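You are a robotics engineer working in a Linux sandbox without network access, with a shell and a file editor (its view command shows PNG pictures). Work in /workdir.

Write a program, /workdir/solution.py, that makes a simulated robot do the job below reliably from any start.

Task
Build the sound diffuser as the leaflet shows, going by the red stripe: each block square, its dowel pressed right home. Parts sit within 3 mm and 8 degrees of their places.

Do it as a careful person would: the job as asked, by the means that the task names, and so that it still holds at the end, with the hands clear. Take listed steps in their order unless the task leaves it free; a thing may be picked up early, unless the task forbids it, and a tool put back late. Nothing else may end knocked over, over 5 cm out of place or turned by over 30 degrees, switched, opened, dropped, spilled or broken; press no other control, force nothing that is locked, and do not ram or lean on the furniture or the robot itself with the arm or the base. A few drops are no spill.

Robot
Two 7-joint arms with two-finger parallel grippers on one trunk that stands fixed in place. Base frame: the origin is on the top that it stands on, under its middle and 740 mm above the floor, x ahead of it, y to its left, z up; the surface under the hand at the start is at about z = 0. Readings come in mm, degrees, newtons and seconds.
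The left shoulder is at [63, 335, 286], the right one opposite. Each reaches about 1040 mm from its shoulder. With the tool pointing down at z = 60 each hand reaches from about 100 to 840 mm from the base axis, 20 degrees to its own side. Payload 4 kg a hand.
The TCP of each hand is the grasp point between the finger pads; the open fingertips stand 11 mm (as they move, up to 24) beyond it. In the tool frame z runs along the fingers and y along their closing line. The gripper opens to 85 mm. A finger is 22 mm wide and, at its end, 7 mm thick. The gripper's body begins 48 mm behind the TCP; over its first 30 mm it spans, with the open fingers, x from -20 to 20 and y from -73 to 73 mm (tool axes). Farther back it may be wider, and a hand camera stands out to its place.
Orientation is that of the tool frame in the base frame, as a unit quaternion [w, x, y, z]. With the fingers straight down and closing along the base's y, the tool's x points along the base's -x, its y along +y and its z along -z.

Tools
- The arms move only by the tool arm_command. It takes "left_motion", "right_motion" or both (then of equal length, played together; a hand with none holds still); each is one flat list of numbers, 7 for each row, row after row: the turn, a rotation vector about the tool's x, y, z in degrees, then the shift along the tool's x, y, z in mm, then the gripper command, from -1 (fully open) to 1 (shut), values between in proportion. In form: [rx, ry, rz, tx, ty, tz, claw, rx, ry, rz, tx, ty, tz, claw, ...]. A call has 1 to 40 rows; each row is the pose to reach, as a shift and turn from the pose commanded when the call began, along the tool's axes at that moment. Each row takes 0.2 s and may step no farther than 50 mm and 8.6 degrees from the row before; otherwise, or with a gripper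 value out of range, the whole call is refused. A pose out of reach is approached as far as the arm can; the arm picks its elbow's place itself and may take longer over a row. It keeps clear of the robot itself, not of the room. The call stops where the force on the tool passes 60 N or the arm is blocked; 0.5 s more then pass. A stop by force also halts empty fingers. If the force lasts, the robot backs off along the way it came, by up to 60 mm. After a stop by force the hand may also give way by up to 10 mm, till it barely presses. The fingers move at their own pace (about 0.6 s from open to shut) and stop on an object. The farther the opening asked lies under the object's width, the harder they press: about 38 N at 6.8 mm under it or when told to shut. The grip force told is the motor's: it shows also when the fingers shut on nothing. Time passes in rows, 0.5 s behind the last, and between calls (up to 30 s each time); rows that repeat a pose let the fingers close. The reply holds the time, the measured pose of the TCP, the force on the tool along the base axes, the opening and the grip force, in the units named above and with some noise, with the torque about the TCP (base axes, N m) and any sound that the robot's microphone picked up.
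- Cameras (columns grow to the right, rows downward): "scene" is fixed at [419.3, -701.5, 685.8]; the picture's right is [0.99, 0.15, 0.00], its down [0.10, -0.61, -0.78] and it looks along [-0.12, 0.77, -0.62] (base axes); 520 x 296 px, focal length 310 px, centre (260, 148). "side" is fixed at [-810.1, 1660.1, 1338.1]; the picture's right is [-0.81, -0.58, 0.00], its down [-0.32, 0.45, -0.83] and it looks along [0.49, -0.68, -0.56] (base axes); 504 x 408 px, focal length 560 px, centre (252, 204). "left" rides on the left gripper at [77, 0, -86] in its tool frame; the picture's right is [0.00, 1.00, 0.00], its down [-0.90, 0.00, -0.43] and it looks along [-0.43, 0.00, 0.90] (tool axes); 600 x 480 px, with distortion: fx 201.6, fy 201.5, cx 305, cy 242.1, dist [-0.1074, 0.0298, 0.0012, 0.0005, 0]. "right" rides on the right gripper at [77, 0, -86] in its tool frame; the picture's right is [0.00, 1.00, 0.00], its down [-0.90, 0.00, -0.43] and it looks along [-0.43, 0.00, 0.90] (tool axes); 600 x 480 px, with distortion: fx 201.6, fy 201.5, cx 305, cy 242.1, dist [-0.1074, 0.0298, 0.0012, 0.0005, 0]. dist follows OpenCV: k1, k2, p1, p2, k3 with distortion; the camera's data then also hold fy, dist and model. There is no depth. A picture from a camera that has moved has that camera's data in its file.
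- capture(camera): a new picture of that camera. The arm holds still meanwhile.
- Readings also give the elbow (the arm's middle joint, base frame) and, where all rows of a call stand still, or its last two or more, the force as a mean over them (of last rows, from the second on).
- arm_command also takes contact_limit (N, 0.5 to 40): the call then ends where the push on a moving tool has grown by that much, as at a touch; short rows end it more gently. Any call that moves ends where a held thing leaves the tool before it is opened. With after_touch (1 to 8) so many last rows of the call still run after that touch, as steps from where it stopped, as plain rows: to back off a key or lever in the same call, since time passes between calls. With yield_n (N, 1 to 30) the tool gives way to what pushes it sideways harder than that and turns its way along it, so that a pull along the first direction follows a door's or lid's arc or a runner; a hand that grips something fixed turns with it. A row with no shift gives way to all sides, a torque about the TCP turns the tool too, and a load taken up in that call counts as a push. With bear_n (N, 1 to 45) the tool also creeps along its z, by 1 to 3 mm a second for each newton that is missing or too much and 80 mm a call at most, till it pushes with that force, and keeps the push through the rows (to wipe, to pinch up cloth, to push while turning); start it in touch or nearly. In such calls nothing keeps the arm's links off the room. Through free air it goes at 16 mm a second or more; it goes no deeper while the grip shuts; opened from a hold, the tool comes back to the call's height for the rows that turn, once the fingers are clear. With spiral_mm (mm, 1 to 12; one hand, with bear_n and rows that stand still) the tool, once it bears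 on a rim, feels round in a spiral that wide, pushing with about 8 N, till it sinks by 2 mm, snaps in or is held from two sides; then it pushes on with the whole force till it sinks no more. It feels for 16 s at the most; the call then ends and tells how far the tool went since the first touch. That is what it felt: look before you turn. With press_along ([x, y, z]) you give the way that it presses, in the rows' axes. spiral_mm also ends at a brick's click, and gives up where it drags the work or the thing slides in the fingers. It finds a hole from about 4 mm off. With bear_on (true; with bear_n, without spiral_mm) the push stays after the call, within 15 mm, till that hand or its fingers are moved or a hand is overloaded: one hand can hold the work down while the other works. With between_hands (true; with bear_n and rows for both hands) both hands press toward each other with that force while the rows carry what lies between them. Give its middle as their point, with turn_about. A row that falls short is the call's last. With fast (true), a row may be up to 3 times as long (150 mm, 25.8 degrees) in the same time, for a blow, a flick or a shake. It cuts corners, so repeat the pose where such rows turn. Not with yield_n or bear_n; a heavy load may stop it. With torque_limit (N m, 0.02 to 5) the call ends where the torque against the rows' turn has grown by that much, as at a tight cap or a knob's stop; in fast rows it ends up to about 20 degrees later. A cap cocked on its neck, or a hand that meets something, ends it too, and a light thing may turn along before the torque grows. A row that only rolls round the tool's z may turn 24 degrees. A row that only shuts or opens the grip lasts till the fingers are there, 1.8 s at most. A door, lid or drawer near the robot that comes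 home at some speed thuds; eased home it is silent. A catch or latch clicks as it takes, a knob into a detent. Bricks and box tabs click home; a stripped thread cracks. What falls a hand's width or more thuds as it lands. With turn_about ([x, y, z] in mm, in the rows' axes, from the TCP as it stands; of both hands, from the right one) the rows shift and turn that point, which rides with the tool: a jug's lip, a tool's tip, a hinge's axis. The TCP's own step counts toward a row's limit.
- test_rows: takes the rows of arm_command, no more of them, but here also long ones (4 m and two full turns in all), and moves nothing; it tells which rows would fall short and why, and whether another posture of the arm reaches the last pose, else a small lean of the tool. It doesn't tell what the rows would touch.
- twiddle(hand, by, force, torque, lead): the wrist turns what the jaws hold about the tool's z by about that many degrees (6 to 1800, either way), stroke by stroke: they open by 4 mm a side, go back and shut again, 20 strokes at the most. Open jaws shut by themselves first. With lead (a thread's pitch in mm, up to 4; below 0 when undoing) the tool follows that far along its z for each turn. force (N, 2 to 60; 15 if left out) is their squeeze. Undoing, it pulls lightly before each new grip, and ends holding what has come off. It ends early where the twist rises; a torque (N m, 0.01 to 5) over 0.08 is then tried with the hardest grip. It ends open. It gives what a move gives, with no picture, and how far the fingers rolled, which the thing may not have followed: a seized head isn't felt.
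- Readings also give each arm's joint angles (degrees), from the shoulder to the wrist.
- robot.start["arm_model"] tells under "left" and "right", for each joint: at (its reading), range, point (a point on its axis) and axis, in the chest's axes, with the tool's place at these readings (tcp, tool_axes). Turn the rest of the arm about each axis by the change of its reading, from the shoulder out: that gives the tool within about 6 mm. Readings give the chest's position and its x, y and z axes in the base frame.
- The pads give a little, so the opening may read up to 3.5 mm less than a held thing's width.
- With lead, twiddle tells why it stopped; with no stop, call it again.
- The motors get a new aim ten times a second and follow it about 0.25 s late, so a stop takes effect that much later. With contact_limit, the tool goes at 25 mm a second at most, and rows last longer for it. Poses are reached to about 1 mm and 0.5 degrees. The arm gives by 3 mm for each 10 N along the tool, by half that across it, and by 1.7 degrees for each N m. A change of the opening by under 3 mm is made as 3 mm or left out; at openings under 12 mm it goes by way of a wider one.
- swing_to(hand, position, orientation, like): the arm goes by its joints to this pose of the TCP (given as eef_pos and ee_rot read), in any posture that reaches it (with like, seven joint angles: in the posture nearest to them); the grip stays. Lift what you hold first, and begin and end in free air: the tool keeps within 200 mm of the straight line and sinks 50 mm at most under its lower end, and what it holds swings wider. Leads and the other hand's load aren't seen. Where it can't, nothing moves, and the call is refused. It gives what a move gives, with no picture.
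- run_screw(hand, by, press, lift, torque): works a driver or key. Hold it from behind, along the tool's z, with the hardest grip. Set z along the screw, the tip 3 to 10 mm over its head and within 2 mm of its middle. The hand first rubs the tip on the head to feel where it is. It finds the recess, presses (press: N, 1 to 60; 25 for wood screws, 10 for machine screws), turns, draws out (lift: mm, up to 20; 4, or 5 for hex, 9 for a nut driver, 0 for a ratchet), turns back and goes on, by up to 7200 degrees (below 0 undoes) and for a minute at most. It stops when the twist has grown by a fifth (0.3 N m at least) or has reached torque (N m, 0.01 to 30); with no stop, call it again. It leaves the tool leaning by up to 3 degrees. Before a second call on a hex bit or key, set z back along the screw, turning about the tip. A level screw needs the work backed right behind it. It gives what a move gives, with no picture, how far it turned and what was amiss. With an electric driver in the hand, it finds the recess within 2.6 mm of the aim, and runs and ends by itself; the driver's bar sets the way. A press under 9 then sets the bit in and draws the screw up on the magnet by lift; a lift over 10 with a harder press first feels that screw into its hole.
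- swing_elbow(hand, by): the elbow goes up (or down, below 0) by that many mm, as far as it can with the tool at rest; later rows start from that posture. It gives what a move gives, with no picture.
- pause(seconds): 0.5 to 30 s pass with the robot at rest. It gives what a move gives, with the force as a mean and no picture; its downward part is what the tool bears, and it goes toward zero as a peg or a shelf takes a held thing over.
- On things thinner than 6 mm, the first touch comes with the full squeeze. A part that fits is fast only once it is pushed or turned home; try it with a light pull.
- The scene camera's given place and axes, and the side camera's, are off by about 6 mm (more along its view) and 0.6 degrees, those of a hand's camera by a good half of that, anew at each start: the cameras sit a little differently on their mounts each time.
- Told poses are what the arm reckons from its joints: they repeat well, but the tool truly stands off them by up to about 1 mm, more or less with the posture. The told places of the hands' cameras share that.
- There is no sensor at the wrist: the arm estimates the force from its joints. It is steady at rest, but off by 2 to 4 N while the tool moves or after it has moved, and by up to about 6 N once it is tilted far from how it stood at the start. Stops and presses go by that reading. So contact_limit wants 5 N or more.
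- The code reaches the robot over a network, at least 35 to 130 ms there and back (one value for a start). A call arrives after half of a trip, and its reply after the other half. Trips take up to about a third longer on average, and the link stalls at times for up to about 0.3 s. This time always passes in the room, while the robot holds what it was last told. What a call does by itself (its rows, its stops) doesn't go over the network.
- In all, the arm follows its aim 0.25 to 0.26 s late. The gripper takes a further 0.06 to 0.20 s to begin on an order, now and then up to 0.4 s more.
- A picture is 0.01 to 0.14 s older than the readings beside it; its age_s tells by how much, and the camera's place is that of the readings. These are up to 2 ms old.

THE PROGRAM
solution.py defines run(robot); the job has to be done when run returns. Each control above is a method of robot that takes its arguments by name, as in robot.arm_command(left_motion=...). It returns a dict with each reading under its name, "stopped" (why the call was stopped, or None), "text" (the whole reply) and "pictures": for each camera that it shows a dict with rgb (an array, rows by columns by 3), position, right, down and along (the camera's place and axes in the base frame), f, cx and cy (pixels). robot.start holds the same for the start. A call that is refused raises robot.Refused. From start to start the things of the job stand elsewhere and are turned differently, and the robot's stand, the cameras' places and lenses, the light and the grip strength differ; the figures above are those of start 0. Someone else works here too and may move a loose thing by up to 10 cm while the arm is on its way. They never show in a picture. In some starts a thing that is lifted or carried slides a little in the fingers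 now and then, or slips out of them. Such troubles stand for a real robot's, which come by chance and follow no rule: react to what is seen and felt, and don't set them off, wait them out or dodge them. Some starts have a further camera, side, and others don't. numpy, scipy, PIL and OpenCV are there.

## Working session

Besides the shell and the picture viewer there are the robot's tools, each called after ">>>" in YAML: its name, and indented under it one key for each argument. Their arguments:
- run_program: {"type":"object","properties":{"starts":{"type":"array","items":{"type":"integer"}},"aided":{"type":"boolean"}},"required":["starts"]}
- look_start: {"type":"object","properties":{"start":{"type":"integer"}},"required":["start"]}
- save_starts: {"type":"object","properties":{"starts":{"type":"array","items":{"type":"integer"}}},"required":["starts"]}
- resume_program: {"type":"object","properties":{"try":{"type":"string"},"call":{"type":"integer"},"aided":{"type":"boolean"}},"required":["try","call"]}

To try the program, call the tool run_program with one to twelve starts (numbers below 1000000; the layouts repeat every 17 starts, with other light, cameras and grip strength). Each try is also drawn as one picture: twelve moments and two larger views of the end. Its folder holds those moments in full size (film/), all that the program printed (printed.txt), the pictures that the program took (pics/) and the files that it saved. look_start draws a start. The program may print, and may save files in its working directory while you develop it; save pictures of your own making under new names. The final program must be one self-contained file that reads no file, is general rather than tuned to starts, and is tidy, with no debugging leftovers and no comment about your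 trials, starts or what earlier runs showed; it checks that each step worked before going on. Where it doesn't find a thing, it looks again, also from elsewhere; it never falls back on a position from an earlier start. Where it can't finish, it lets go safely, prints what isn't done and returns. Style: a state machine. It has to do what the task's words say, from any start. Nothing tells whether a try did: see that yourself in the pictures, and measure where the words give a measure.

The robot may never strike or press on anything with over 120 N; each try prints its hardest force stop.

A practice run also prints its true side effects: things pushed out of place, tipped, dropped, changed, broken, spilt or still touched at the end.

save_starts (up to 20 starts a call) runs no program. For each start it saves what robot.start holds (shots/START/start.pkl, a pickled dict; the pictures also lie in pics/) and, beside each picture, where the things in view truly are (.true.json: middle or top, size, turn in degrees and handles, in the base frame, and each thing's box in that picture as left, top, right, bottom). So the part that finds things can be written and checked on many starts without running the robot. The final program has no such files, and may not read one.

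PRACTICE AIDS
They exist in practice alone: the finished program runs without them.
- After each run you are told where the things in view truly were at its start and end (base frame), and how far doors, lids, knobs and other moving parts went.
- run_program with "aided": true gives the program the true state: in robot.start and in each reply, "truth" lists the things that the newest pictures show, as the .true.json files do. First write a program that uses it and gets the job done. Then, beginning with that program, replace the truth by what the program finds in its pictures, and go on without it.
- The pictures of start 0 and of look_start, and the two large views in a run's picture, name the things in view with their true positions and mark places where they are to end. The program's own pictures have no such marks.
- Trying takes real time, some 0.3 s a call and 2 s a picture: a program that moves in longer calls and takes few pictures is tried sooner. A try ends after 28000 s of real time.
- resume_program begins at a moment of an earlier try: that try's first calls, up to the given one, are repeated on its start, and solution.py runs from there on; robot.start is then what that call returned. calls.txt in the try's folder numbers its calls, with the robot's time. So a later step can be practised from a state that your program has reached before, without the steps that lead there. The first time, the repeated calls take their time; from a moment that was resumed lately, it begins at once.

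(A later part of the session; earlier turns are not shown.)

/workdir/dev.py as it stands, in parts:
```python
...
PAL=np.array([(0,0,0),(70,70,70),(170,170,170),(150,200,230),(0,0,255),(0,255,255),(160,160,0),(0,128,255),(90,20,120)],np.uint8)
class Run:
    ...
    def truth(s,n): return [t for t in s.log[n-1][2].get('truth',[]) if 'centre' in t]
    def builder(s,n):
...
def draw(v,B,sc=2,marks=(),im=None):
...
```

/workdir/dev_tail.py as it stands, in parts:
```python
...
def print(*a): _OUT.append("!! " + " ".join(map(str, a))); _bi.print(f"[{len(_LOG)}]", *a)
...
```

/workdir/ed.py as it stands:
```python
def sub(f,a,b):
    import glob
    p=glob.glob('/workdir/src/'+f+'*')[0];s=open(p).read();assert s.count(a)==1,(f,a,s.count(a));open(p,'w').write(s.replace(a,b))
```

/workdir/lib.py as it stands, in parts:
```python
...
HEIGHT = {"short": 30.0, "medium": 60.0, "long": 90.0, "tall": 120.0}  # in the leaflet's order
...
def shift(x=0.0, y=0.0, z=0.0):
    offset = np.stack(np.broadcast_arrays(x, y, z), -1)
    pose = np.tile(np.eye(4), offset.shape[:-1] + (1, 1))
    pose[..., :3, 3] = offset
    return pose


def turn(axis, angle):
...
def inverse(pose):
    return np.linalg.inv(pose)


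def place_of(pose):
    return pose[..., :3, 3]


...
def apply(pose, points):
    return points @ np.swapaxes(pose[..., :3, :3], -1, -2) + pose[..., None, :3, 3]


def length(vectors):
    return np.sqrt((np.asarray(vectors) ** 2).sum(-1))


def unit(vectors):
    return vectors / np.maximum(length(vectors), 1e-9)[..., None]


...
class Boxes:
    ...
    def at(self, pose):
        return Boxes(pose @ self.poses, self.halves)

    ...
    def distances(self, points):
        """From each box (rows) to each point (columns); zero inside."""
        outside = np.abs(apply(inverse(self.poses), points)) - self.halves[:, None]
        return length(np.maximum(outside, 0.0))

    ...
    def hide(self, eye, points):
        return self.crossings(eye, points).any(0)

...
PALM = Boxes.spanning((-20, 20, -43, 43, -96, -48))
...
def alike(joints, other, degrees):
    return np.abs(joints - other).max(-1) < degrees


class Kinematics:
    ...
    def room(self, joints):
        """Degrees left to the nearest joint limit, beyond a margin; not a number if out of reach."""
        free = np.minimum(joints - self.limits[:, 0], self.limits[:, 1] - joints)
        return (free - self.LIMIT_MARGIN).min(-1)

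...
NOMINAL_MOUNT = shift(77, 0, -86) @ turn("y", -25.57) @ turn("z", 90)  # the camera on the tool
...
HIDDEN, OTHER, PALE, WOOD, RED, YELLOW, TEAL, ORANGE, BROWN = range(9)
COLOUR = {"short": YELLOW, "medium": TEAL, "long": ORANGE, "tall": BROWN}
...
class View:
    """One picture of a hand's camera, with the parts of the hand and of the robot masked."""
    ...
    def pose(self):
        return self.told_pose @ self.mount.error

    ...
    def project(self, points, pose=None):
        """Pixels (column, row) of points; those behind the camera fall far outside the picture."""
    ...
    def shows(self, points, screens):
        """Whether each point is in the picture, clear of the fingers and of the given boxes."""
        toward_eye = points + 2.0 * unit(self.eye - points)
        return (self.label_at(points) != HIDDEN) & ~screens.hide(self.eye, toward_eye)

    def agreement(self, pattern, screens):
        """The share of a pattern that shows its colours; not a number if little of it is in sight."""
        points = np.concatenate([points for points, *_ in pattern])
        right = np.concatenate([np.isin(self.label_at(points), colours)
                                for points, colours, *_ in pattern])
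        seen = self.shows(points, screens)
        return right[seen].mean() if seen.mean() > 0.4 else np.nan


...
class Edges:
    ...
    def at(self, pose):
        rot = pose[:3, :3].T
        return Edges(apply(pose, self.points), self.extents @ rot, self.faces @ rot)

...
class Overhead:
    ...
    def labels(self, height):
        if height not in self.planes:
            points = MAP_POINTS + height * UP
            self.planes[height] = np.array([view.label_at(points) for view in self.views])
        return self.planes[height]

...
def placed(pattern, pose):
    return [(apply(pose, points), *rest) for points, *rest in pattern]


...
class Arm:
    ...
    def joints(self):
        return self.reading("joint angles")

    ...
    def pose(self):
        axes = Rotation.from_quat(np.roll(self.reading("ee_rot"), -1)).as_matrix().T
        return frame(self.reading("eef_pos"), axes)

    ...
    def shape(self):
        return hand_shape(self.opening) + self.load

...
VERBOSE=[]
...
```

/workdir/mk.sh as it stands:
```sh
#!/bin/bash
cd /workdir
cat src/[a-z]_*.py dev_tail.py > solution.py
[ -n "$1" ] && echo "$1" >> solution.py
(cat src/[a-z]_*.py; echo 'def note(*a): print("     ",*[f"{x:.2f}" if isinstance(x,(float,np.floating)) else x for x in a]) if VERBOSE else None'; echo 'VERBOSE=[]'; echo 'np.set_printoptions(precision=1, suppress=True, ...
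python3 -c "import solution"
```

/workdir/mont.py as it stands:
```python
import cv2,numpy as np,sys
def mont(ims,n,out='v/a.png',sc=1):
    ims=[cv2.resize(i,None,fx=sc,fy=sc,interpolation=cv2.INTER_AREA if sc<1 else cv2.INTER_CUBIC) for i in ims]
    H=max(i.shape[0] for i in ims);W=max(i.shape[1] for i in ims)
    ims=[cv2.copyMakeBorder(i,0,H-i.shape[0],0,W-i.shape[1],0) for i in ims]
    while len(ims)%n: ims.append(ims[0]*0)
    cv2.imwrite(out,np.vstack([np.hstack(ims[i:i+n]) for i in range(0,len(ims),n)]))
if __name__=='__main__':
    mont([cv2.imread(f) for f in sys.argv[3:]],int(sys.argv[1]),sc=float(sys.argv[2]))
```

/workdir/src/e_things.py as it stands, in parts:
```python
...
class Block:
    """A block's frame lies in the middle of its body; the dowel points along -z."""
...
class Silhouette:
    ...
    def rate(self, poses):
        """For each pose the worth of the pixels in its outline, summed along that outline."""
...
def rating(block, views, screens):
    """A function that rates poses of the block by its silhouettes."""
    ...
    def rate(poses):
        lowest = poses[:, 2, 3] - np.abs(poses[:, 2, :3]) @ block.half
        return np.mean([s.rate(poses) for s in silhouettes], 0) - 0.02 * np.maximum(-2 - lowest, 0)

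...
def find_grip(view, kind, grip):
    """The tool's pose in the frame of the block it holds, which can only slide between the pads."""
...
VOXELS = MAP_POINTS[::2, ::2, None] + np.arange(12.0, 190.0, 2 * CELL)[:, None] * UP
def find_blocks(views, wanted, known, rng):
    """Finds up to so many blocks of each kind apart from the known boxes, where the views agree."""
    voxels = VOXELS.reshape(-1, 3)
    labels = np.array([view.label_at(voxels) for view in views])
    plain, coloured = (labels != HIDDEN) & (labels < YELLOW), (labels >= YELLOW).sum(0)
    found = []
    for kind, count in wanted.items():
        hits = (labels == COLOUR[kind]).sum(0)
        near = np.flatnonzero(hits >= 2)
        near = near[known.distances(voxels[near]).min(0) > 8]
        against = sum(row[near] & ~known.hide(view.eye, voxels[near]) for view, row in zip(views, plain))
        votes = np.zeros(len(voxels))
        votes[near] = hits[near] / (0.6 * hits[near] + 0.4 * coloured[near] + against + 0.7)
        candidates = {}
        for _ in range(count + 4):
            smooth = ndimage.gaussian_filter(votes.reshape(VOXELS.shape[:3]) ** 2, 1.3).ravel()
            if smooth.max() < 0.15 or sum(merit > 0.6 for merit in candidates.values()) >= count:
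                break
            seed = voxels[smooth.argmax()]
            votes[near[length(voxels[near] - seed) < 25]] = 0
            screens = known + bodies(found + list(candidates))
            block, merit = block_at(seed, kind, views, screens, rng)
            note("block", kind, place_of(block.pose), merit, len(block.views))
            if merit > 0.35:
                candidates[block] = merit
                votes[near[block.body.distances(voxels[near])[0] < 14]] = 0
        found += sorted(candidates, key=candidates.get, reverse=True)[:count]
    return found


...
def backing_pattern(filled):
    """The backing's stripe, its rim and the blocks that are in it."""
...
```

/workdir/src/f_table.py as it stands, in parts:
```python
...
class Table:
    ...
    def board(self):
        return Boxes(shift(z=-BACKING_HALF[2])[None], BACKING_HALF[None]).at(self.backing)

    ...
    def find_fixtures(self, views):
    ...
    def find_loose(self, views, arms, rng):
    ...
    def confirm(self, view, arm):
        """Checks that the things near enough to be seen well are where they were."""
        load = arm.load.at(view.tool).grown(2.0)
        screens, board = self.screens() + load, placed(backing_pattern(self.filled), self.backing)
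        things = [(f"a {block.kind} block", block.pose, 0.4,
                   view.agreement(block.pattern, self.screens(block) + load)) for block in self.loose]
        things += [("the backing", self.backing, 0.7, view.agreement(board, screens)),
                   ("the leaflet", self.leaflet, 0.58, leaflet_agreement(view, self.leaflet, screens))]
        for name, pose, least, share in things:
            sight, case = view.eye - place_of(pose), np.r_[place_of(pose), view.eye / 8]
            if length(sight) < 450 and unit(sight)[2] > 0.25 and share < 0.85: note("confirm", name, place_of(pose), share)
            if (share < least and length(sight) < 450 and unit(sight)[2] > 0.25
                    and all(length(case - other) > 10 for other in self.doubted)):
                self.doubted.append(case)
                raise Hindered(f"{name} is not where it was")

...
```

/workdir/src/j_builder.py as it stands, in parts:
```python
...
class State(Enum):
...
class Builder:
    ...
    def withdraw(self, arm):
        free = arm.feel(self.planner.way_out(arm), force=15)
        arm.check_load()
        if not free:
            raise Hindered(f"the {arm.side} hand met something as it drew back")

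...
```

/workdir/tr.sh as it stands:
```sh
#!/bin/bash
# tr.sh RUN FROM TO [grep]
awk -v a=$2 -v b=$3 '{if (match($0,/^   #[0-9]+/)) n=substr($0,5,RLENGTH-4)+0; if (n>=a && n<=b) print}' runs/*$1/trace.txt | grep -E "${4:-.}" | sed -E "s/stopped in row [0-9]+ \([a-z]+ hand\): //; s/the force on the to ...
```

View /workdir/v/a.png

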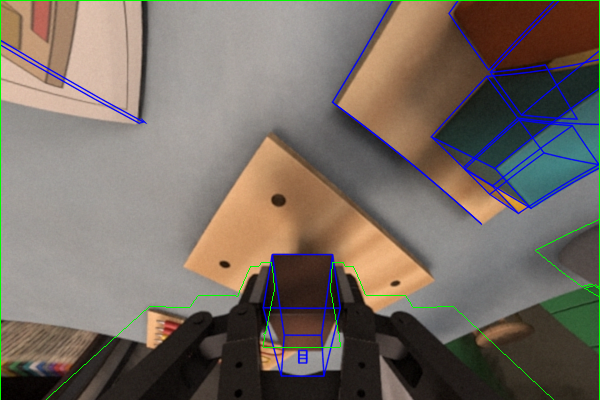

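```bash
cd /workdir && cat t_gerr.py; grep -n "grip " runs/013_start29/trace.txt | tail -5; cat > t_x.py <<'E'
from dev import *
R=Run('013_start29')
for n in R.snap:
    if n>=245 and R.snap[n]['held'] and R.snap[n]['side']=='left':
        b,v=R.builder(n);a=b.arm;p=v.tool@inverse(a.grip)
        T=[t for t in R.truth(n) if 'tall' in t['name']]
        m=place_of(p@shift(z=-6.5))
        if T:
            c=min((np.array(t['centre']) for t in T),key=lambda c:length(c-m))
            print(n,R.snap[n]['state'],apply(inverse(v.tool),m[None])[0],apply(inverse(v.tool),c[None])[0])
E
python3 t_x.py
```

```text
# error of the in-hand fit as it was made in the run (with the prior the run had)
from dev import *
from multiprocessing import Pool
C=[]
for d in sorted(d for p in sys.argv[2:] for d in glob.glob(f'runs/{p}')):
    R=Run(os.path.basename(d))
    for n,k in R.snap.items():
        if not k['held'] or k['state']!='align' or k['held'] not in sys.argv[1]: continue
        b,v=R.builder(n);c=place_of(v.tool@inverse(k['grip']));T=[t for t in R.truth(n) if t['name']==k['held']+' block' and length(c-t['centre'])<40]
        if T: C.append((d[5:],n,v,k,T[0]))
def do(i):
    d,n,v,k,t=C[i]
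    g=find_grip(v,k['held'],k['grip']);p=v.tool@inverse(g)@shift(z=-6.5)
    e=p[:3,:3].T@(place_of(p)-t['centre'])
    return f"{d[4:]} {n} {k['held']} camx {place_of(g@NOMINAL_MOUNT)[0]*np.sign(g[0,0] if abs(g[0,0])>.1 else 1):.0f} e {e[0]:.1f} {e[2]:.1f} tilt {np.degrees(np.arccos(p[2,2])):.1f}/{t['tilt']}"
with Pool(2) as pool: print('\n'.join(pool.map(do,range(len(C)))))
336:      grip 42.57 [ 0.3  0.1 -0.3  0.1 -0.4  0.2]
340:      grip 45.94 [ 0.1 -0.  -0.   0.1  0.  -0. ]
364:== grip t=475 #246
369:      grip 21.63 [ 0.6 -0.1  0.3 -0.2 -0.1 -0.2]
520:      grip 10.10 [ 32.3   0.3  25.8   0.  -11.8   0.3]
251 grip [-54.3  -0.   24.9] [-53.8  -0.3  24.6]
259 survey [-54.3  -0.2  24.2] [-53.4   0.3  24.3]
262 survey [-54.3  -0.2  24.2] [-52.9  -0.5  24. ]
265 survey [-54.3  -0.2  24.2] [-53.7  -0.5  24.1]
268 survey [-54.3  -0.2  24.2] [-53.9  -0.6  24.5]
287 survey [-54.3  -0.2  24.2] [-52.8   1.   24.1]
290 survey [-54.3  -0.2  24.2] [-53.2  -0.7  24.1]
293 survey [-54.3  -0.2  24.2] [-53.8  -0.8  24.1]
296 survey [-54.3  -0.2  24.2] [-53.6  -0.8  24.7]
313 survey [-54.3  -0.2  24.2] [-52.3   1.2  27.3]
316 survey [-54.3  -0.2  24.2] [-53.2  -0.1  26.9]
319 survey [-54.3  -0.2  24.2] [-52.7  -0.5  27.7]
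322 survey [-54.3  -0.2  24.2] [-53.    0.1  27.5]
338 survey [-54.3  -0.2  24.2] [-50.9   0.1  35. ]
341 survey [-54.3  -0.2  24.2] [-51.7  -0.   34.5]
344 survey [-54.3  -0.2  24.2] [-51.6  -1.1  35.3]
347 survey [-54.3  -0.2  24.2] [-51.7  -0.6  35.5]
364 survey [-54.3  -0.2  24.2] [-51.9   0.6  35.1]
367 survey [-54.3  -0.2  24.2] [-51.8  -0.1  34.9]
370 survey [-54.3  -0.2  24.2] [-51.5  -0.6  34.7]
373 survey [-54.3  -0.2  24.2] [-51.4  -0.3  37. ]
388 lay_down [-54.3  -0.2  24.2] [-51.2   0.1  36.5]
```

```bash
cd /workdir && cat > t_x.py <<'E'
from dev import *
R=Run('013_start29');b,v=R.builder(388);a=b.arm
g=find_grip(v,'tall',a.grip)
ims=[]
for gg in (None,a.grip,g):
    B=Block('tall',v.tool@inverse(gg)).boxes if gg is not None else Boxes()
    im=draw(v,B,4);ims.append(im[4*220:4*380,4*240:4*370])
    if gg is not None: print(place_of(gg),np.degrees(np.arccos(-gg[2,2])),place_of(gg@NOMINAL_MOUNT))
ims.append(cv2.resize(PAL[View(v.lens,v.mount,PALM,Boxes()).labels][220:380,240:370],None,fx=4,fy=4,interpolation=0))
mont(ims,4)
E
python3 t_x.py
```

```text
[ 9.4 -0.  52.2] 75.07456161201573 [ 72.7  -0.2 148.7]
[-17.   -0.2  30.5] 86.8947791768838 [ 64.7  -0.7 112.1]
```

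View /workdir/v/a.png

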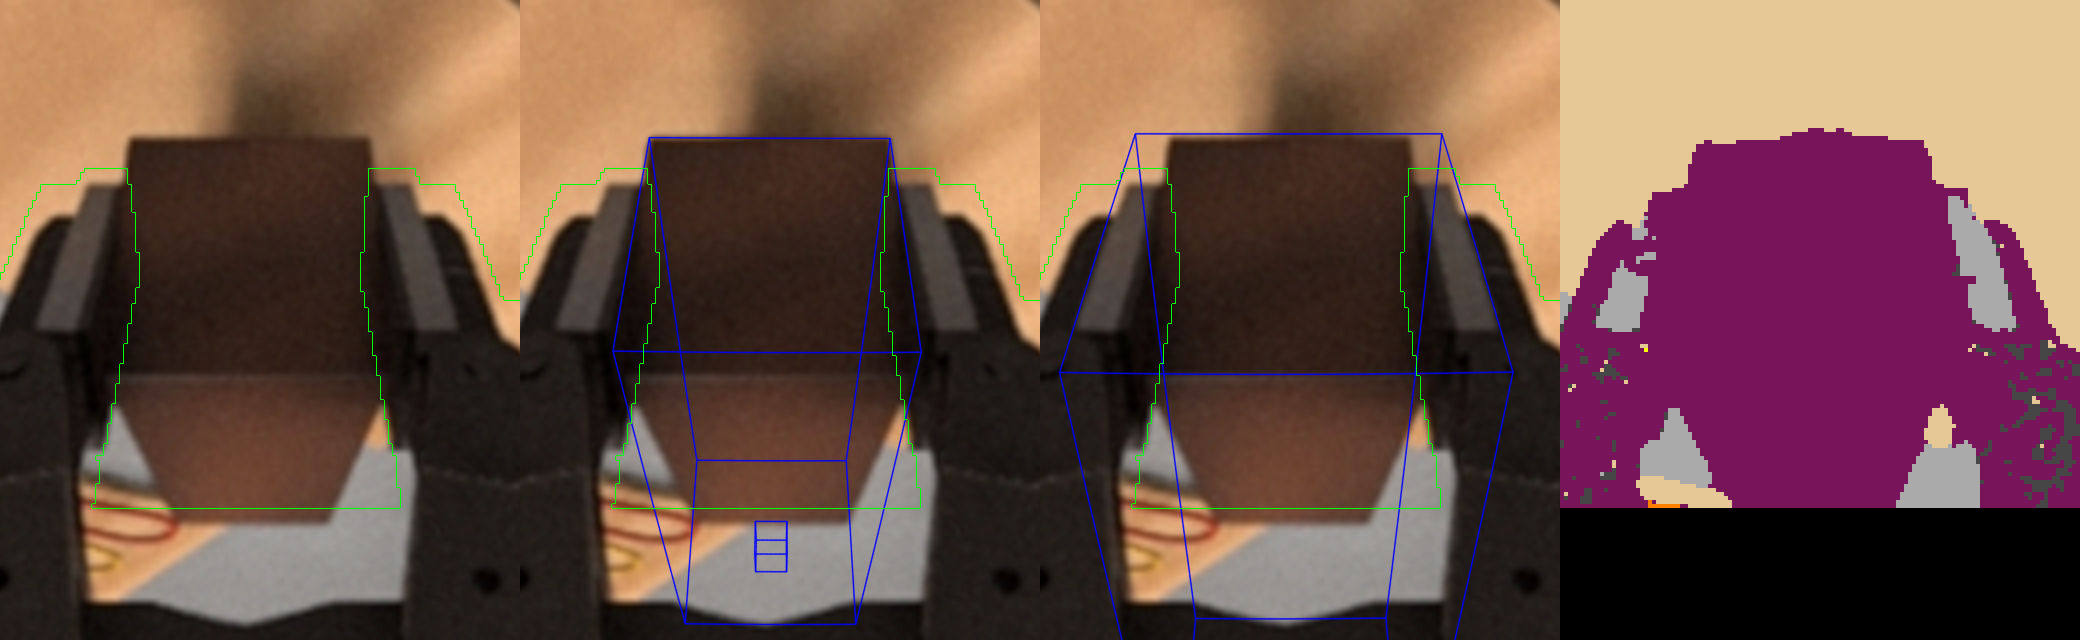

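```bash
cd /workdir && cat > t_x.py <<'E'
from dev import *
R=Run('013_start29');b,v=R.builder(388);a=b.arm
for z in (-48,-52,-55,-58,-61): print(z,v.project(apply(v.tool,np.array([[20,0,z],[20,20,z],[-20,0,z]],float)))[:,1])
E
python3 t_x.py
cat > t_gall.py <<'E'
# in-hand fit against the truth, for all pictures in which a block is held
from dev import *
from multiprocessing import Pool
def do(d):
    out=[];R=Run(os.path.basename(d))
    for n,k in R.snap.items():
        if not k['held'] or k['held'] not in sys.argv[1]: continue
        b,v=R.builder(n);c=place_of(v.tool@inverse(k['grip']));T=[t for t in R.truth(n) if t['name']==k['held']+' block' and length(c-t['centre'])<40]
        if not T or k['opening']<35: continue
        g=find_grip(v,k['held'],k['grip']);p=v.tool@inverse(g)@shift(z=-6.5)
        e=p[:3,:3].T@(place_of(p)-T[0]['centre'])
        out.append((d[5:],n,k['held'],k['state'],e))
    return out
with Pool(2) as pool: O=sum(pool.map(do,sorted(d for p in sys.argv[2:] for d in glob.glob(f'runs/{p}'))),[])
for kind in HEIGHT:
    E=np.array([length(o[4]) for o in O if o[2]==kind])
    if len(E): print(kind,len(E),np.percentile(E,[50,90,99,100]).round(2).tolist())
for o in O:
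    if length(o[4])>3: print(*o)
E
time python3 t_gall.py short,medium,long,tall '013_*'
```

```text
-48 [350.7 349.8 408.4]
-52 [362.  360.9 419.1]
-55 [371.2 370.  427.8]
-58 [381.2 379.9 437. ]
-61 [392.  390.6 447. ]
short 123 [1.32, 1.97, 2.79, 2.89]
medium 83 [1.38, 2.23, 3.26, 3.39]
long 119 [1.37, 2.02, 3.41, 4.05]
tall 122 [1.22, 2.3, 27.12, 53.17]
013_start12 246 long align [-2.5  0.8  2.6]
013_start12 269 long grip [-4.  -0.2 -0.7]
013_start15 250 tall align [ 3.4 -0.1 -0.2]
013_start20 152 medium grip [ 2.2 -2.2 -1.4]
013_start20 156 medium align [ 2.7 -0.6 -1.4]
013_start20 159 medium align [ 2.6 -1.2 -1.5]
013_start20 353 tall align [ 3.2 -1.4 -0.3]
013_start20 356 tall align [ 3.2 -1.1 -0.4]
013_start29 344 tall survey [28.1  1.1 -0.6]
013_start29 370 tall survey [9.5 0.1 4.7]
013_start29 373 tall survey [20.8  0.3 10.2]
013_start29 388 tall lay_down [50.7 -0.2 16.1]
real	0m40.963s
user	1m18.583s
sys	0m1.335s
```

```bash
cd /workdir && cat > e1.py <<'E'
from ed import sub
sub('e_','view = View(view.lens, view.mount, PALM, Boxes())','view = View(view.lens, view.mount, PALM.at(shift(z=-6)), Boxes())')
sub('e_','rate = rating(block, [view], Boxes())','rate = rating(block, [view], pads)')
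sub('e_','''    steps = np.arange(-22, 23, 2.0)
    slides = (view.tool @ shift(steps[:, None], 0, steps).reshape(-1, 4, 4)
              @ turn("y", np.arange(-36, 37, 4))[:, None] @ inverse(grip))
    guesses = [block.pose] + [poses[rate(poses).argmax()] for poses in slides]
''','''    steps, pivoted = np.arange(-22, 23, 2.0), turn("y", np.arange(-36, 37, 4)) @ inverse(grip)
    slid = view.tool @ shift(steps[:, None], 0, steps).reshape(-1, 4, 4) @ pivoted[:, None]
    guesses = [*view.tool @ pivoted] + [poses[rate(poses).argmax()] for poses in slid]
''')
E
python3 e1.py && ./mk.sh && time python3 t_gall.py short,medium,long,tall '013_*' '012_*'
```

```text
short 241 [1.19, 2.0, 2.75, 2.88]
medium 163 [1.21, 2.09, 3.12, 3.38]
long 228 [1.29, 2.12, 2.86, 3.0]
tall 294 [1.23, 2.05, 3.42, 12.55]
012_start15 260 tall align [ 2.9 -0.3 -1.1]
012_start5 280 tall grip [ 2.3 -1.4 -1.8]
012_start9 441 tall grip [ -0.5  -0.4 -12.5]
012_start9 445 tall lay_down [ -0.1  -1.2 -12. ]
013_start15 250 tall align [ 3.3 -0.1 -0.2]
013_start20 152 medium grip [ 2.2 -2.2 -1.4]
013_start20 156 medium align [ 2.7 -0.6 -1.4]
013_start20 159 medium align [ 2.6 -1.2 -1.5]
013_start20 353 tall align [ 3.1 -1.4 -0.3]
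013_start20 356 tall align [ 3.2 -1.1 -0.4]
real	2m12.992s
user	3m59.918s
sys	0m2.241s
```

```bash
cd /workdir && cat > e1.py <<'E'
from ed import sub
sub('c_','''        room = self.room(joints)
        strain = (np.abs(joints[..., 2]) / 40 + np.maximum(12 - room, 0) / 4
                  + np.maximum(35 - joints[..., 3], 0) / 10
                  + sum(3.0 * alike(joints, end, 15) for _, end in self.refused))
        return np.where(room > 0, strain, np.inf)
''','''        room, refusals = self.room(joints), sum(alike(joints, end, 15) for _, end in self.refused)
        strain = (np.abs(joints[..., 2]) / 40 + np.maximum(12 - room, 0) / 4
                  + np.maximum(35 - joints[..., 3], 0) / 10 + 3.0 * refusals)
        return np.where((room > 0) & (refusals < 3), strain, np.inf)
''')
sub('j_','''                self.setbacks += 1
                state =''','''                self.setbacks += 1
                self.scene_in_doubt = not isinstance(reason, NoWay) or self.setbacks % 3 == 0
                state =''')
sub('j_','''        self.felt_home = False
        self.misses = self''','''        self.felt_home = self.scene_in_doubt = False
        self.misses = self''')
sub('j_','''            self.withdraw(arm)
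        return State.SURVEY
''','''            self.withdraw(arm)
        if self.scene_in_doubt or self.job is None:
            return State.SURVEY
        return State.CARRY if arm.held else State.CHOOSE
''')
E
python3 e1.py && ./mk.sh; ./tr.sh 013_start26 0 520 'JOB|!!|refus|block tall|confirm'; grep -E "truly|tall" runs/013_start26/printed.txt | head -3
```

```text
 block tall [374.1 169.1 80.2] 0.86 6
 block tall [ 551.9 -808.5 55.8] 0.24 4
 block tall [ 278.7 -774. 55.2] 0.27 4
 block tall [ 499.9 -765.8 81.2] 0.25 4
 block tall [ 513.6 -774. 55.1] 0.30 4
 block tall [ 459.8 -728.4 118.6] 0.00 4
 block tall [374.1 169.7 79.7] 0.87 5
 block tall [ 338.1 -780.7 108.3] 0.00 3
 block tall [ 351. -752.2 124.5] 0.00 3
 block tall [532. 4. 12.] 0.00 0
 block tall [ 206.1 -798.5 49.1] 0.08 3
 block tall [ 293.8 -761.4 107.4] 0.00 3
JOB short [ 50.5 156.8 29. ] axis[ 0. -0. 1.] right cost 2.9 phi 0 cam 0.0 lean 2 open 62.0 -> (0, 0)
JOB short [ 208.2 -336.2 34.4] axis[ 0. -0. 1.] left cost 4.1 phi 0 cam 0.0 lean 1 open 62.0 -> (3, 2)
JOB short [ 131.8 -378.3 19.8] axis[-1. 0.3 0. ] right cost 18.4 phi 135 cam 0.7 lean 46 open 62.0 -> [216. 252. 20.]
JOB short [215.2 250.9 18.5] axis[0.9 0.5 0. ] left cost 9.0 phi 45 cam -0.7 lean 44 open 62.0 -> (1, 1)
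 confirm a long block [289. 119.6 65.4] 0.84
JOB medium [ 290.2 -391.3 49.6] axis[0. 0. 1.] right cost 4.0 phi 15 cam -0.3 lean 16 open 62.0 -> (0, 1)
 confirm a long block [ 378.3 -346.7 64.8] 0.81
JOB medium [214.5 -9.7 29.3] axis[ 0.2 -0.9 0.4] right cost 6.7 phi 60 cam -0.9 lean 7 open 62.0 -> (2, 1)
 confirm the backing [ 257.3 -129.3 20. ] 0.64
!! align: the backing is not where it was
 block tall [ 442.9 -794.6 98.4] 0.27 4
 block tall [ 423. -769.3 121.1] 0.25 4
 block tall [ 421.3 -726.8 171.4] 0.00 4
 block tall [373.8 169. 80. ] 0.89 4
 block tall [ 554.2 -814.1 46.3] 0.26 3
 block tall [ 393.6 -686.3 209.5] 0.00 3
 block tall [374.1 169.7 79.9] 0.88 5
 block tall [ 411.2 -779. 122. ] 0.17 2
 block tall [ 392.3 -759.1 117.2] 0.00 2
 block tall [ 410.2 -755.7 134.5] 0.00 2
 block tall [ 657.6 -859.8 119.4] 0.40 2
 block tall [532. 4. 12.] 0.00 0
 confirm the backing [ 255.6 -129.3 20.4] 0.56
 confirm the backing [ 256.3 -129.2 19.4] 0.72
 confirm the backing [ 256.3 -129.1 19.2] 0.65
JOB long [288.9 119.6 65.4] axis[ 0. -0. 1.] right cost 1.6 phi 0 cam 0.0 lean 0 open 62.0 -> (2, 0)
JOB long [ 378.1 -346.5 64.8] axis[0. 0. 1.] right cost 2.0 phi 15 cam -0.3 lean 15 open 62.0 -> (1, 2)
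 confirm a long block [ 278.8 -170.2 64.6] 0.83
JOB long [373.8 69.3 65. ] axis[0. 0. 1.] right cost 2.3 phi 15 cam -0.3 lean 15 open 62.0 -> (3, 1)
 confirm a long block [ 193.7 -131.1 64.8] 0.71
JOB tall [374.1 169.7 79.9] axis[-0. -0. 1.] right cost 1.9 phi 0 cam 0.0 lean 1 open 62.0 -> (1, 0)
JOB tall [ 657.6 -859.8 119.4] axis[-0.1 0.5 -0.9] right cost 18.1 phi 75 cam -1.0 lean 75 open 62.0 -> (2, 2)
 confirm a tall block [ 657.6 -859.8 119.4] 0.22
!! approach: a tall block is not where it was
 block tall [ 547.1 -814.8 56.9] 0.23 4
 block tall [ 499.1 -791.4 47.5] 0.32 4
 block tall [ 502.5 -770.6 76.9] 0.30 4
 block tall [ 472.1 -748.5 107.3] 0.00 4
 block tall [ 433.1 -722.8 167.3] 0.00 4
 block tall [ 334. -795.2 101.9] 0.00 3
 block tall [532. 4. 12.] 0.00 0
 block tall [ 369.6 -756.8 128.8] 0.00 3
 block tall [ 367.4 -765.8 121.7] 0.00 3
 block tall [ 668.5 -862.4 115.5] 0.42 2
JOB tall [ 668.5 -862.4 115.5] axis[-0.1 0.6 -0.8] right cost 17.8 phi 75 cam 1.0 lean 70 open 62.0 -> (2, 2)
!! approach: the tall block does not show as it should
 block tall [ 558.5 -820.4 45.9] 0.26 4
 block tall [ 503. -797.5 60.7] 0.24 4
 block tall [ 536.6 -792.7 71.5] 0.24 4
 block tall [ 549.2 -812.6 54.8] 0.23 4
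 block tall [ 463.9 -727.7 119.7] 0.00 4
 block tall [ 333.9 -762.7 104.3] 0.00 3
 block tall [ 323.7 -743.8 112.5] 0.00 3
 block tall [ 206.6 -793.4 37.5] 0.16 3
 block tall [ 260.2 -777.3 76.3] 0.12 3
 block tall [ 353.8 -740.7 118.7] 0.00 3
 block tall [ 296.1 -791.9 46.8] 0.17 3
 block tall [ 288.9 -782.1 161.6] 0.00 3
 block tall [ 369.2 -813.1 103.8] 0.00 3
 block tall [ 268.8 -773.5 133.6] 0.00 3
 block tall [ 278.5 -720.8 204.3] 0.00 3
!! choose: no tall block is to be had
[377] approach: a tall block is not where it was
[432] approach: the tall block does not show as it should
[509] choose: no tall block is to be had
```

```bash
cd /workdir && python3 - <<'E'
from dev import *
R=Run('013_start26');print([(n,k['side'][0]) for n,k in R.snap.items() if n<90 and k['state']=='survey'])
b,v=R.builder(max(R.snap));print(b.table.leaflet)
E
cat t_surv.py
```

```text
[(6, 'l'), (9, 'l'), (12, 'l'), (15, 'l'), (18, 'r'), (21, 'r'), (24, 'r'), (27, 'r'), (31, 'l'), (34, 'l'), (37, 'l'), (42, 'r'), (45, 'r'), (48, 'r'), (52, 'l'), (55, 'l'), (58, 'l'), (61, 'l'), (65, 'r'), (68, 'r'), (71, 'r'), (74, 'r')]
[[  -0.1    1.     0.   469.5]
 [  -1.    -0.1   -0.  -139.3]
 [  -0.    -0.     1.    -0. ]
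 [   0.     0.     0.     1. ]]
from dev import *
from multiprocessing import Pool
def do(d):
    R=Run(os.path.basename(d));out=[];groups=[];prev=None
    for n,k in R.snap.items():
        if k['state']=='survey':
            if prev!='survey': groups.append([])
            groups[-1].append(n)
        prev=k['state']
    for g in groups[:4]:
        V=[R.builder(n)[1] for n in g];b,_=R.builder(g[-1]);t=b.table
        T=[x for n in g for x in R.truth(n)]
        ok=t.find_fixtures(V);t.find_loose(V,b.arms,b.rng)
        err=[min([length(place_of(k.pose@shift(z=-6.5))-x['centre']) for x in T if x['name']==k.kind+' block'],default=99) for k in t.loose]
        be=min(length(place_of(t.backing)[:2]-x['centre'][:2]) for x in T if 'backing' in x['name'])
        bad=[(k.kind,place_of(k.pose).round().tolist(),round(float(e),1)) for k,e in zip(t.loose,err) if e>4]
        out.append(f"{g[-1]}:"+('ok' if ok and not bad and be<3 and not any(t.missing(b.arm.held).values()) else f"{ok} miss{sum(t.missing(b.arm.held).values())} b{be:.1f} {bad}"))
    return d[5:]+' '+' '.join(out)
if __name__=='__main__':
    with Pool(2) as p:
        for o in p.imap(do,sorted(d for a in sys.argv[1:] for d in glob.glob('runs/'+a))): print(o,flush=True)
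```

```bash
cd /workdir && python3 dev.py 013_start26 lab 21 71 24
```

```text
(no output)
```

View /workdir/v/a.png

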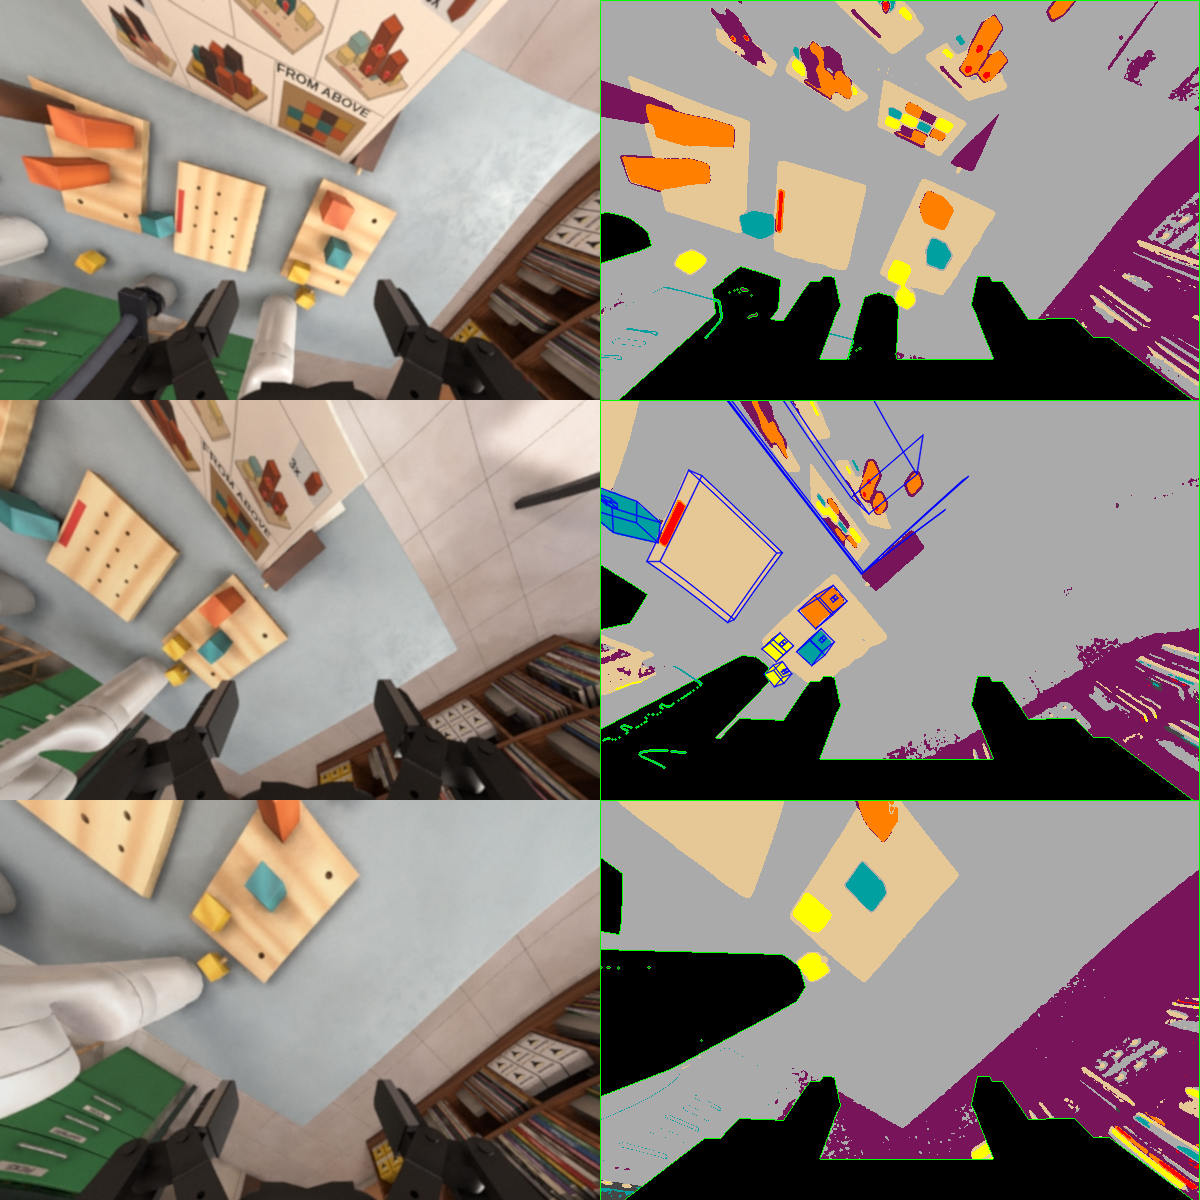

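```bash
cd /workdir && cat > t_x.py <<'E'
from dev import *
ims=[]
for r,n in (('013_start26',212),('013_start23',169)):
    R=Run(r);n=min(R.snap,key=lambda k:abs(k-n));b,v=R.builder(n)
    lab=PAL[v.labels].copy()
    for pts,*_ in placed(backing_pattern(b.table.filled),b.table.backing):
        for u in v.project(pts): cv2.circle(lab,tuple(np.rint(u).astype(int).tolist()),1,(255,0,0),-1)
    ims+=[v.lens['rgb'][:400,:,::-1],lab[:400]]
mont(ims,2)
E
python3 t_x.py
```

```text
(no output)
```

View /workdir/v/a.png

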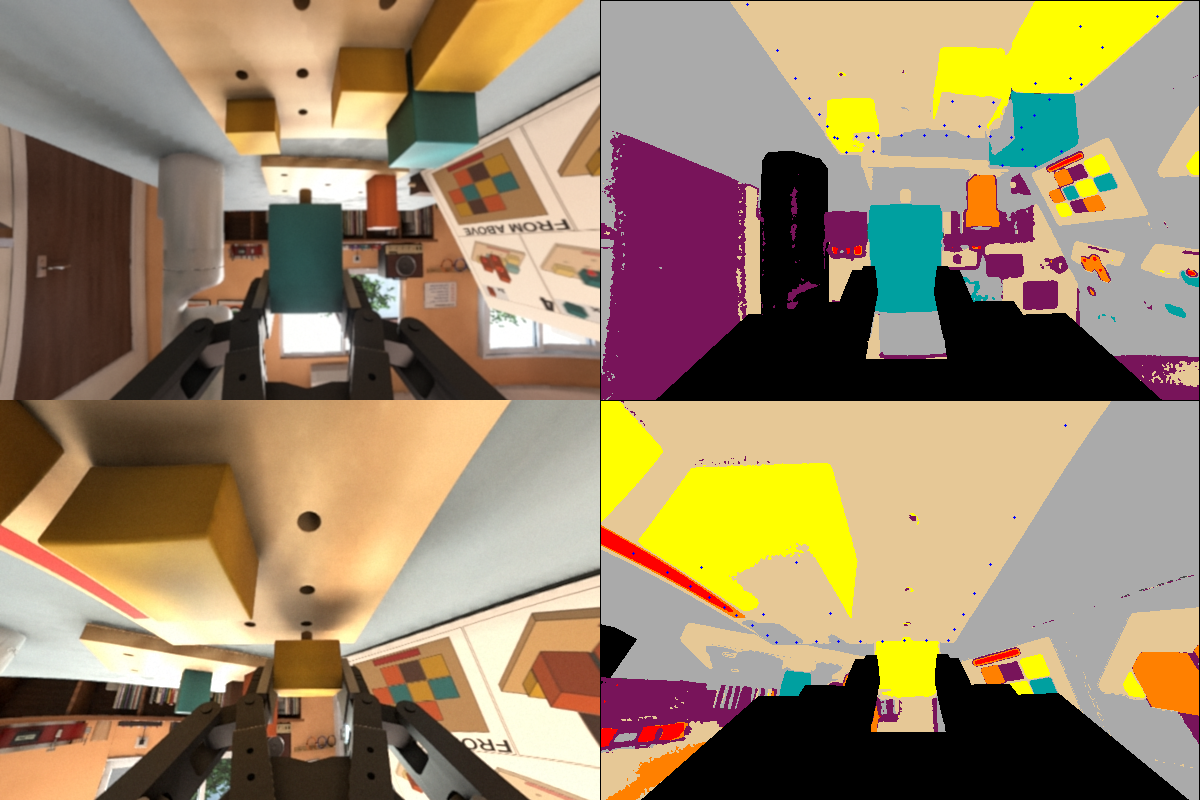

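```bash
cd /workdir && cat > e1.py <<'E'
from ed import sub
sub('d_','''    def agreement(self, pattern, screens):
        """The share of a pattern that shows its colours; not a number if little of it is in sight."""
''','''    def agreement(self, pattern, screens, steepness=-1.0):
        """The share of a pattern that shows its colours; not a number if little of it is in sight.

        Level faces count only if seen with some steepness, as they glare at a shallow angle.
        """
''')
sub('d_','''        seen = self.shows(points, screens)
        return right''','''        seen = self.shows(points, screens) & (unit(self.eye - points)[:, 2] > steepness)
        return right''')
sub('f_','view.agreement(board, screens))','view.agreement(board, screens, 0.5))')
sub('e_','''    plain, coloured = (labels != HIDDEN) & (labels < YELLOW), (labels >= YELLOW).sum(0)
    found = []
    for kind, count in wanted.items():
        hits = (labels == COLOUR[kind]).sum(0)
        near = np.flatnonzero(hits >= 2)
        near = near[known.distances(voxels[near]).min(0) > 8]
        against = sum(row[near] & ~known.hide(view.eye, voxels[near]) for view, row in zip(views, plain))
        votes = np.zeros(len(voxels))
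        votes[near] = hits[near] / (0.6 * hits[near] + 0.4 * coloured[near] + against + 0.7)
        candidates = {}
        for _ in range(count + 4):
            smooth = ndimage.gaussian_filter(votes.reshape(VOXELS.shape[:3]) ** 2, 1.3).ravel()
            if smooth.max() < 0.15 or sum(merit > 0.6 for merit in candidates.values()) >= count:
                break
            seed = voxels[smooth.argmax()]
''','''    found = []

    def blurred(votes, width):
        return ndimage.gaussian_filter(votes.reshape(VOXELS.shape[:3]) ** 2, width).ravel()

    for kind, count in wanted.items():
        near = np.flatnonzero((labels == COLOUR[kind]).sum(0) >= 2)
        near = near[known.distances(voxels[near]).min(0) > 8]
        seen = np.where([known.hide(view.eye, voxels[near]) for view in views], HIDDEN, labels[:, near])
        hits, coloured = (seen == COLOUR[kind]).sum(0), (seen >= YELLOW).sum(0)
        votes = np.zeros(len(voxels))
        votes[near] = (hits >= 2) * hits / ((seen != HIDDEN).sum(0) - 0.6 * (coloured - hits) + 0.7)
        widespread = np.minimum(2.5 * blurred(votes, 8), 0.9)  # as the floor and furniture are
        candidates = {}
        for _ in range(count + 6):
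            smooth = blurred(votes, 1.3) * (1 - widespread)
            if smooth.max() < 0.12 or sum(merit > 0.6 for merit in candidates.values()) >= count:
                break
            seed = voxels[smooth.argmax()]
''')
E
python3 e1.py && ./mk.sh; cat > t_x.py <<'E'
from dev import *
lib.VERBOSE.append(1)
R=Run('013_start26')
for hi in (48,74):
    g=[n for n in R.snap if n<=hi];V=[R.builder(n)[1] for n in g];b,_=R.builder(g[-1]);t=b.table
    t.find_fixtures(V);t0=time.time();t.find_loose(V,b.arms,b.rng);print(time.time()-t0,t.loose[-1].pose[:3,2],t.loose[-2].pose[:3,2])
E
python3 t_x.py; for x in "20 300 315" "33 60 80" "36 230 246"; do set -- $x; ./tr.sh 013_start$1 $2 $3 'JOB|!!|refus|close|confirm|grip|seated'; echo; done
```

```text
      rough backing [ 256. -128.    0.] -177.00 0.89
      backing 0.95 [(20, 20), (46, 48)] [ 255.9 -129.5   19.8] -178.24
      block short [ 208.5 -336.6   33.8] 0.83 6
      block short [ 131.7 -378.9   19.1] 0.89 6
      block short [ 50.7 156.8  28.7] 0.88 5
      block medium [214.9  -9.4  28.6] 0.91 6
      block medium [ 290.2 -392.    49.4] 0.86 6
      block long [ 378.7 -347.3   64.1] 0.90 6
      block long [289.5 119.4  64.7] 0.92 6
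      block long [374.5  69.7  64.7] 0.93 6
      block tall [374.1 169.1  80.1] 0.87 6
      block tall [ 519.2 -371.7   20.3] 0.78 6
2.9233083724975586 [ 1. -0.  0.] [-0. -0.  1.]
      rough backing [ 256. -128.    0.] -177.00 0.90
      backing 0.94 [(20, 20), (47, 48)] [ 255.8 -129.5   19.9] -178.22
      block short [ 50.7 156.9  29. ] 0.90 6
      block short [ 131.7 -379.    19.1] 0.91 6
      block short [ 208.5 -336.6   33.9] 0.85 6
      block medium [214.9  -9.4  28.6] 0.92 6
      block medium [ 290.3 -392.1   49.3] 0.89 6
      block long [ 378.6 -347.1   64.3] 0.92 6
      block long [289.8 120.1  64. ] 0.93 6
      block long [374.5  69.5  64.7] 0.94 6
      block tall [374.  169.3  79.7] 0.86 6
      block tall [ 519.2 -371.1   20.9] 0.84 6
4.407238245010376 [1. 0. 0.] [-0. -0.  1.]
 close tall 0.89 0.85 [-1.2 -0.2 -0.9 0.4 -1. 0.9]
JOB tall [539.9 155.8 18.4] axis[ 0.5 0.9 -0. ] left cost 7.4 phi 45 cam -0.7 lean 46 open 62.0 -> (2, 2)
 confirm a tall block [539.9 155.8 18.4] 0.22
!! approach: a tall block is not where it was

 grip 38.79 [ 0. -0. -0. -0.1 -0.1 -0. ]
 seated 0.94 [-0.1 0.2 0. -0. 0.1 0.2]
JOB short [ 125. -504.6 28.9] axis[0. 0. 1.] right cost 4.6 phi 30 cam -0.5 lean 30 open 62.0 -> (0, 0)
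 confirm a short block [ 125. -504.6 28.9] 0.11
!! approach: a short block is not where it was

 grip 35.93 [ 0.2 -0.1 -0. 0.1 -0.7 0. ]
 grip 34.14 [-0.6 0. 0.2 -0.1 -0.6 -0.1]
 confirm a long block [ 338.2 -116.7 65.1] 0.22
!! check: a long block is not where it was
```

```bash
cd /workdir && cat > t_x.py <<'E'
from dev import *
for r,n,k in (('20',312,'tall'),('33',75,'short'),('36',243,'long')):
    R=Run('013_start'+r);n=min(R.snap,key=lambda k:abs(k-n));print(r,[t['centre'] for t in R.truth(n) if k in t['name']])
E
python3 t_x.py; time python3 t_surv.py '013_*' '012_*' '011_*'
```

```text
20 [[584.0, 177.0, 20.0], [282.0, -96.0, 74.0]]
33 [[325.0, -66.0, 29.0], [133.0, -555.0, 20.0], [199.0, -263.0, 20.0]]
36 [[245.0, -127.0, 59.0], [338.0, -116.0, 59.0], [271.0, -181.0, 59.0]]
011_start0 47:ok
011_start1 48:True miss0 b0.5 [('short', [127.0, -492.0, 30.0], 5.9), ('short', [203.0, -331.0, 32.0], 4.2)]
011_start16 45:True miss0 b0.5 [('short', [202.0, -253.0, 22.0], 5.4), ('short', [109.0, 211.0, 21.0], 8.7), ('medium', [205.0, 72.0, 46.0], 4.8), ('tall', [393.0, 311.0, 28.0], 4.7)]
011_start2 47:ok 82:ok 187:ok
011_start3 46:True miss0 b0.5 [('short', [93.0, -456.0, 25.0], 4.9), ('tall', [497.0, 252.0, 24.0], 5.0)] 284:True miss0 b1.2 [('tall', [393.0, -422.0, 82.0], 4.2), ('tall', [497.0, 251.0, 24.0], 4.5)]
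011_start4 45:ok 158:ok 376:True miss1 b0.7 [] 554:True miss1 b0.5 []
012_start10 48:ok
012_start11 48:ok
012_start12 46:ok 208:ok 288:ok 318:ok
012_start13 46:ok
012_start14 46:ok
012_start15 46:ok
012_start4 45:ok
012_start5 47:True miss0 b1.5 [('short', [89.0, 478.0, 26.0], 5.7), ('tall', [380.0, 471.0, 78.0], 5.7)] 307:ok
012_start6 46:ok 193:ok 229:ok 425:ok
012_start7 47:ok 253:ok
012_start8 46:ok 128:True miss0 b1.9 [('short', [27.0, -443.0, 20.0], 13.2)] 163:ok 188:True miss1 b1.6 []
012_start9 46:ok 251:ok 332:ok 382:ok
013_start12 46:ok 209:ok 421:True miss1 b0.7 []
013_start15 46:ok
013_start16 45:ok
013_start20 47:ok 338:True miss0 b2.0 [('tall', [591.0, 181.0, 17.0], 5.0)]
013_start23 45:ok 82:ok 196:ok 339:ok
013_start25 46:ok
013_start26 74:ok 263:ok 428:ok 509:ok
013_start28 47:ok
013_start29 47:ok 385:True miss1 b1.6 []
013_start32 48:ok
013_start33 46:True miss0 b0.1 [('long', [417.0, -205.0, 21.0], 6.6)] 101:ok
013_start36 46:ok 269:ok
real	1m46.629s
user	3m23.642s
sys	0m7.350s
```

```bash
cd /workdir && python3 dev.py 013_start36 lab 243; cat > t_x.py <<'E'
from dev import *
for r,n in (('011_start4',376),('011_start4',554),('012_start8',188),('012_start8',128)):
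    R=Run(r);k=R.snap[n];T={}
    for m in R.snap:
        if n-30<m<=n:
            for t in R.truth(m):
                if t['name'].endswith(' block'): T[tuple(np.round(np.array(t['centre'])/8))]=(t['name'][:5],t['centre'])
    b,v=R.builder(n)
    print(r,n,[x for x in T.values() if b.table.board.distances(np.array([x[1]])*[1,1,0])[0][0]>1],len(k['filled']),{R.snap[m]['held'] for m in R.snap if n-30<m<=n})
E
python3 t_x.py
```

```text
011_start4 376 [('tall ', [293.0, 557.0, 266.0]), ('tall ', [492.0, -387.0, 20.0]), ('tall ', [299.0, 140.0, 256.0]), ('tall ', [344.0, 303.0, 267.0]), ('tall ', [171.0, 564.0, 255.0]), ('tall ', [292.0, 555.0, 264.0])] 8 {None, 'tall'}
011_start4 554 [('tall ', [293.0, 555.0, 276.0]), ('tall ', [492.0, -387.0, 20.0]), ('tall ', [297.0, 140.0, 266.0]), ('tall ', [345.0, 303.0, 276.0]), ('tall ', [172.0, 564.0, 266.0])] 8 {None, 'tall'}
012_start8 188 [('long ', [286.0, 128.0, 59.0]), ('tall ', [371.0, 178.0, 74.0]), ('mediu', [201.0, 78.0, 44.0]), ('short', [203.0, -538.0, 306.0]), ('mediu', [290.0, -380.0, 44.0]), ('long ', [371.0, 78.0, 59.0]), ('tall ', [375.0, -430.0, 74.0]), ('long ', [438.0, -238.0, 20.0]), ('short', [278.0, -516.0, 316.0]), ('short', [67.0, -165.0, 69.0]), ('short', [66.0, -164.0, 20.0])] 2 {'short', None}
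012_start8 128 [('long ', [286.0, 128.0, 59.0]), ('tall ', [371.0, 178.0, 74.0]), ('mediu', [201.0, 78.0, 44.0]), ('short', [32.0, -447.0, 20.0]), ('mediu', [290.0, -380.0, 44.0]), ('long ', [371.0, 78.0, 59.0]), ('tall ', [375.0, -430.0, 74.0]), ('long ', [438.0, -238.0, 20.0])] 2 {None}
```

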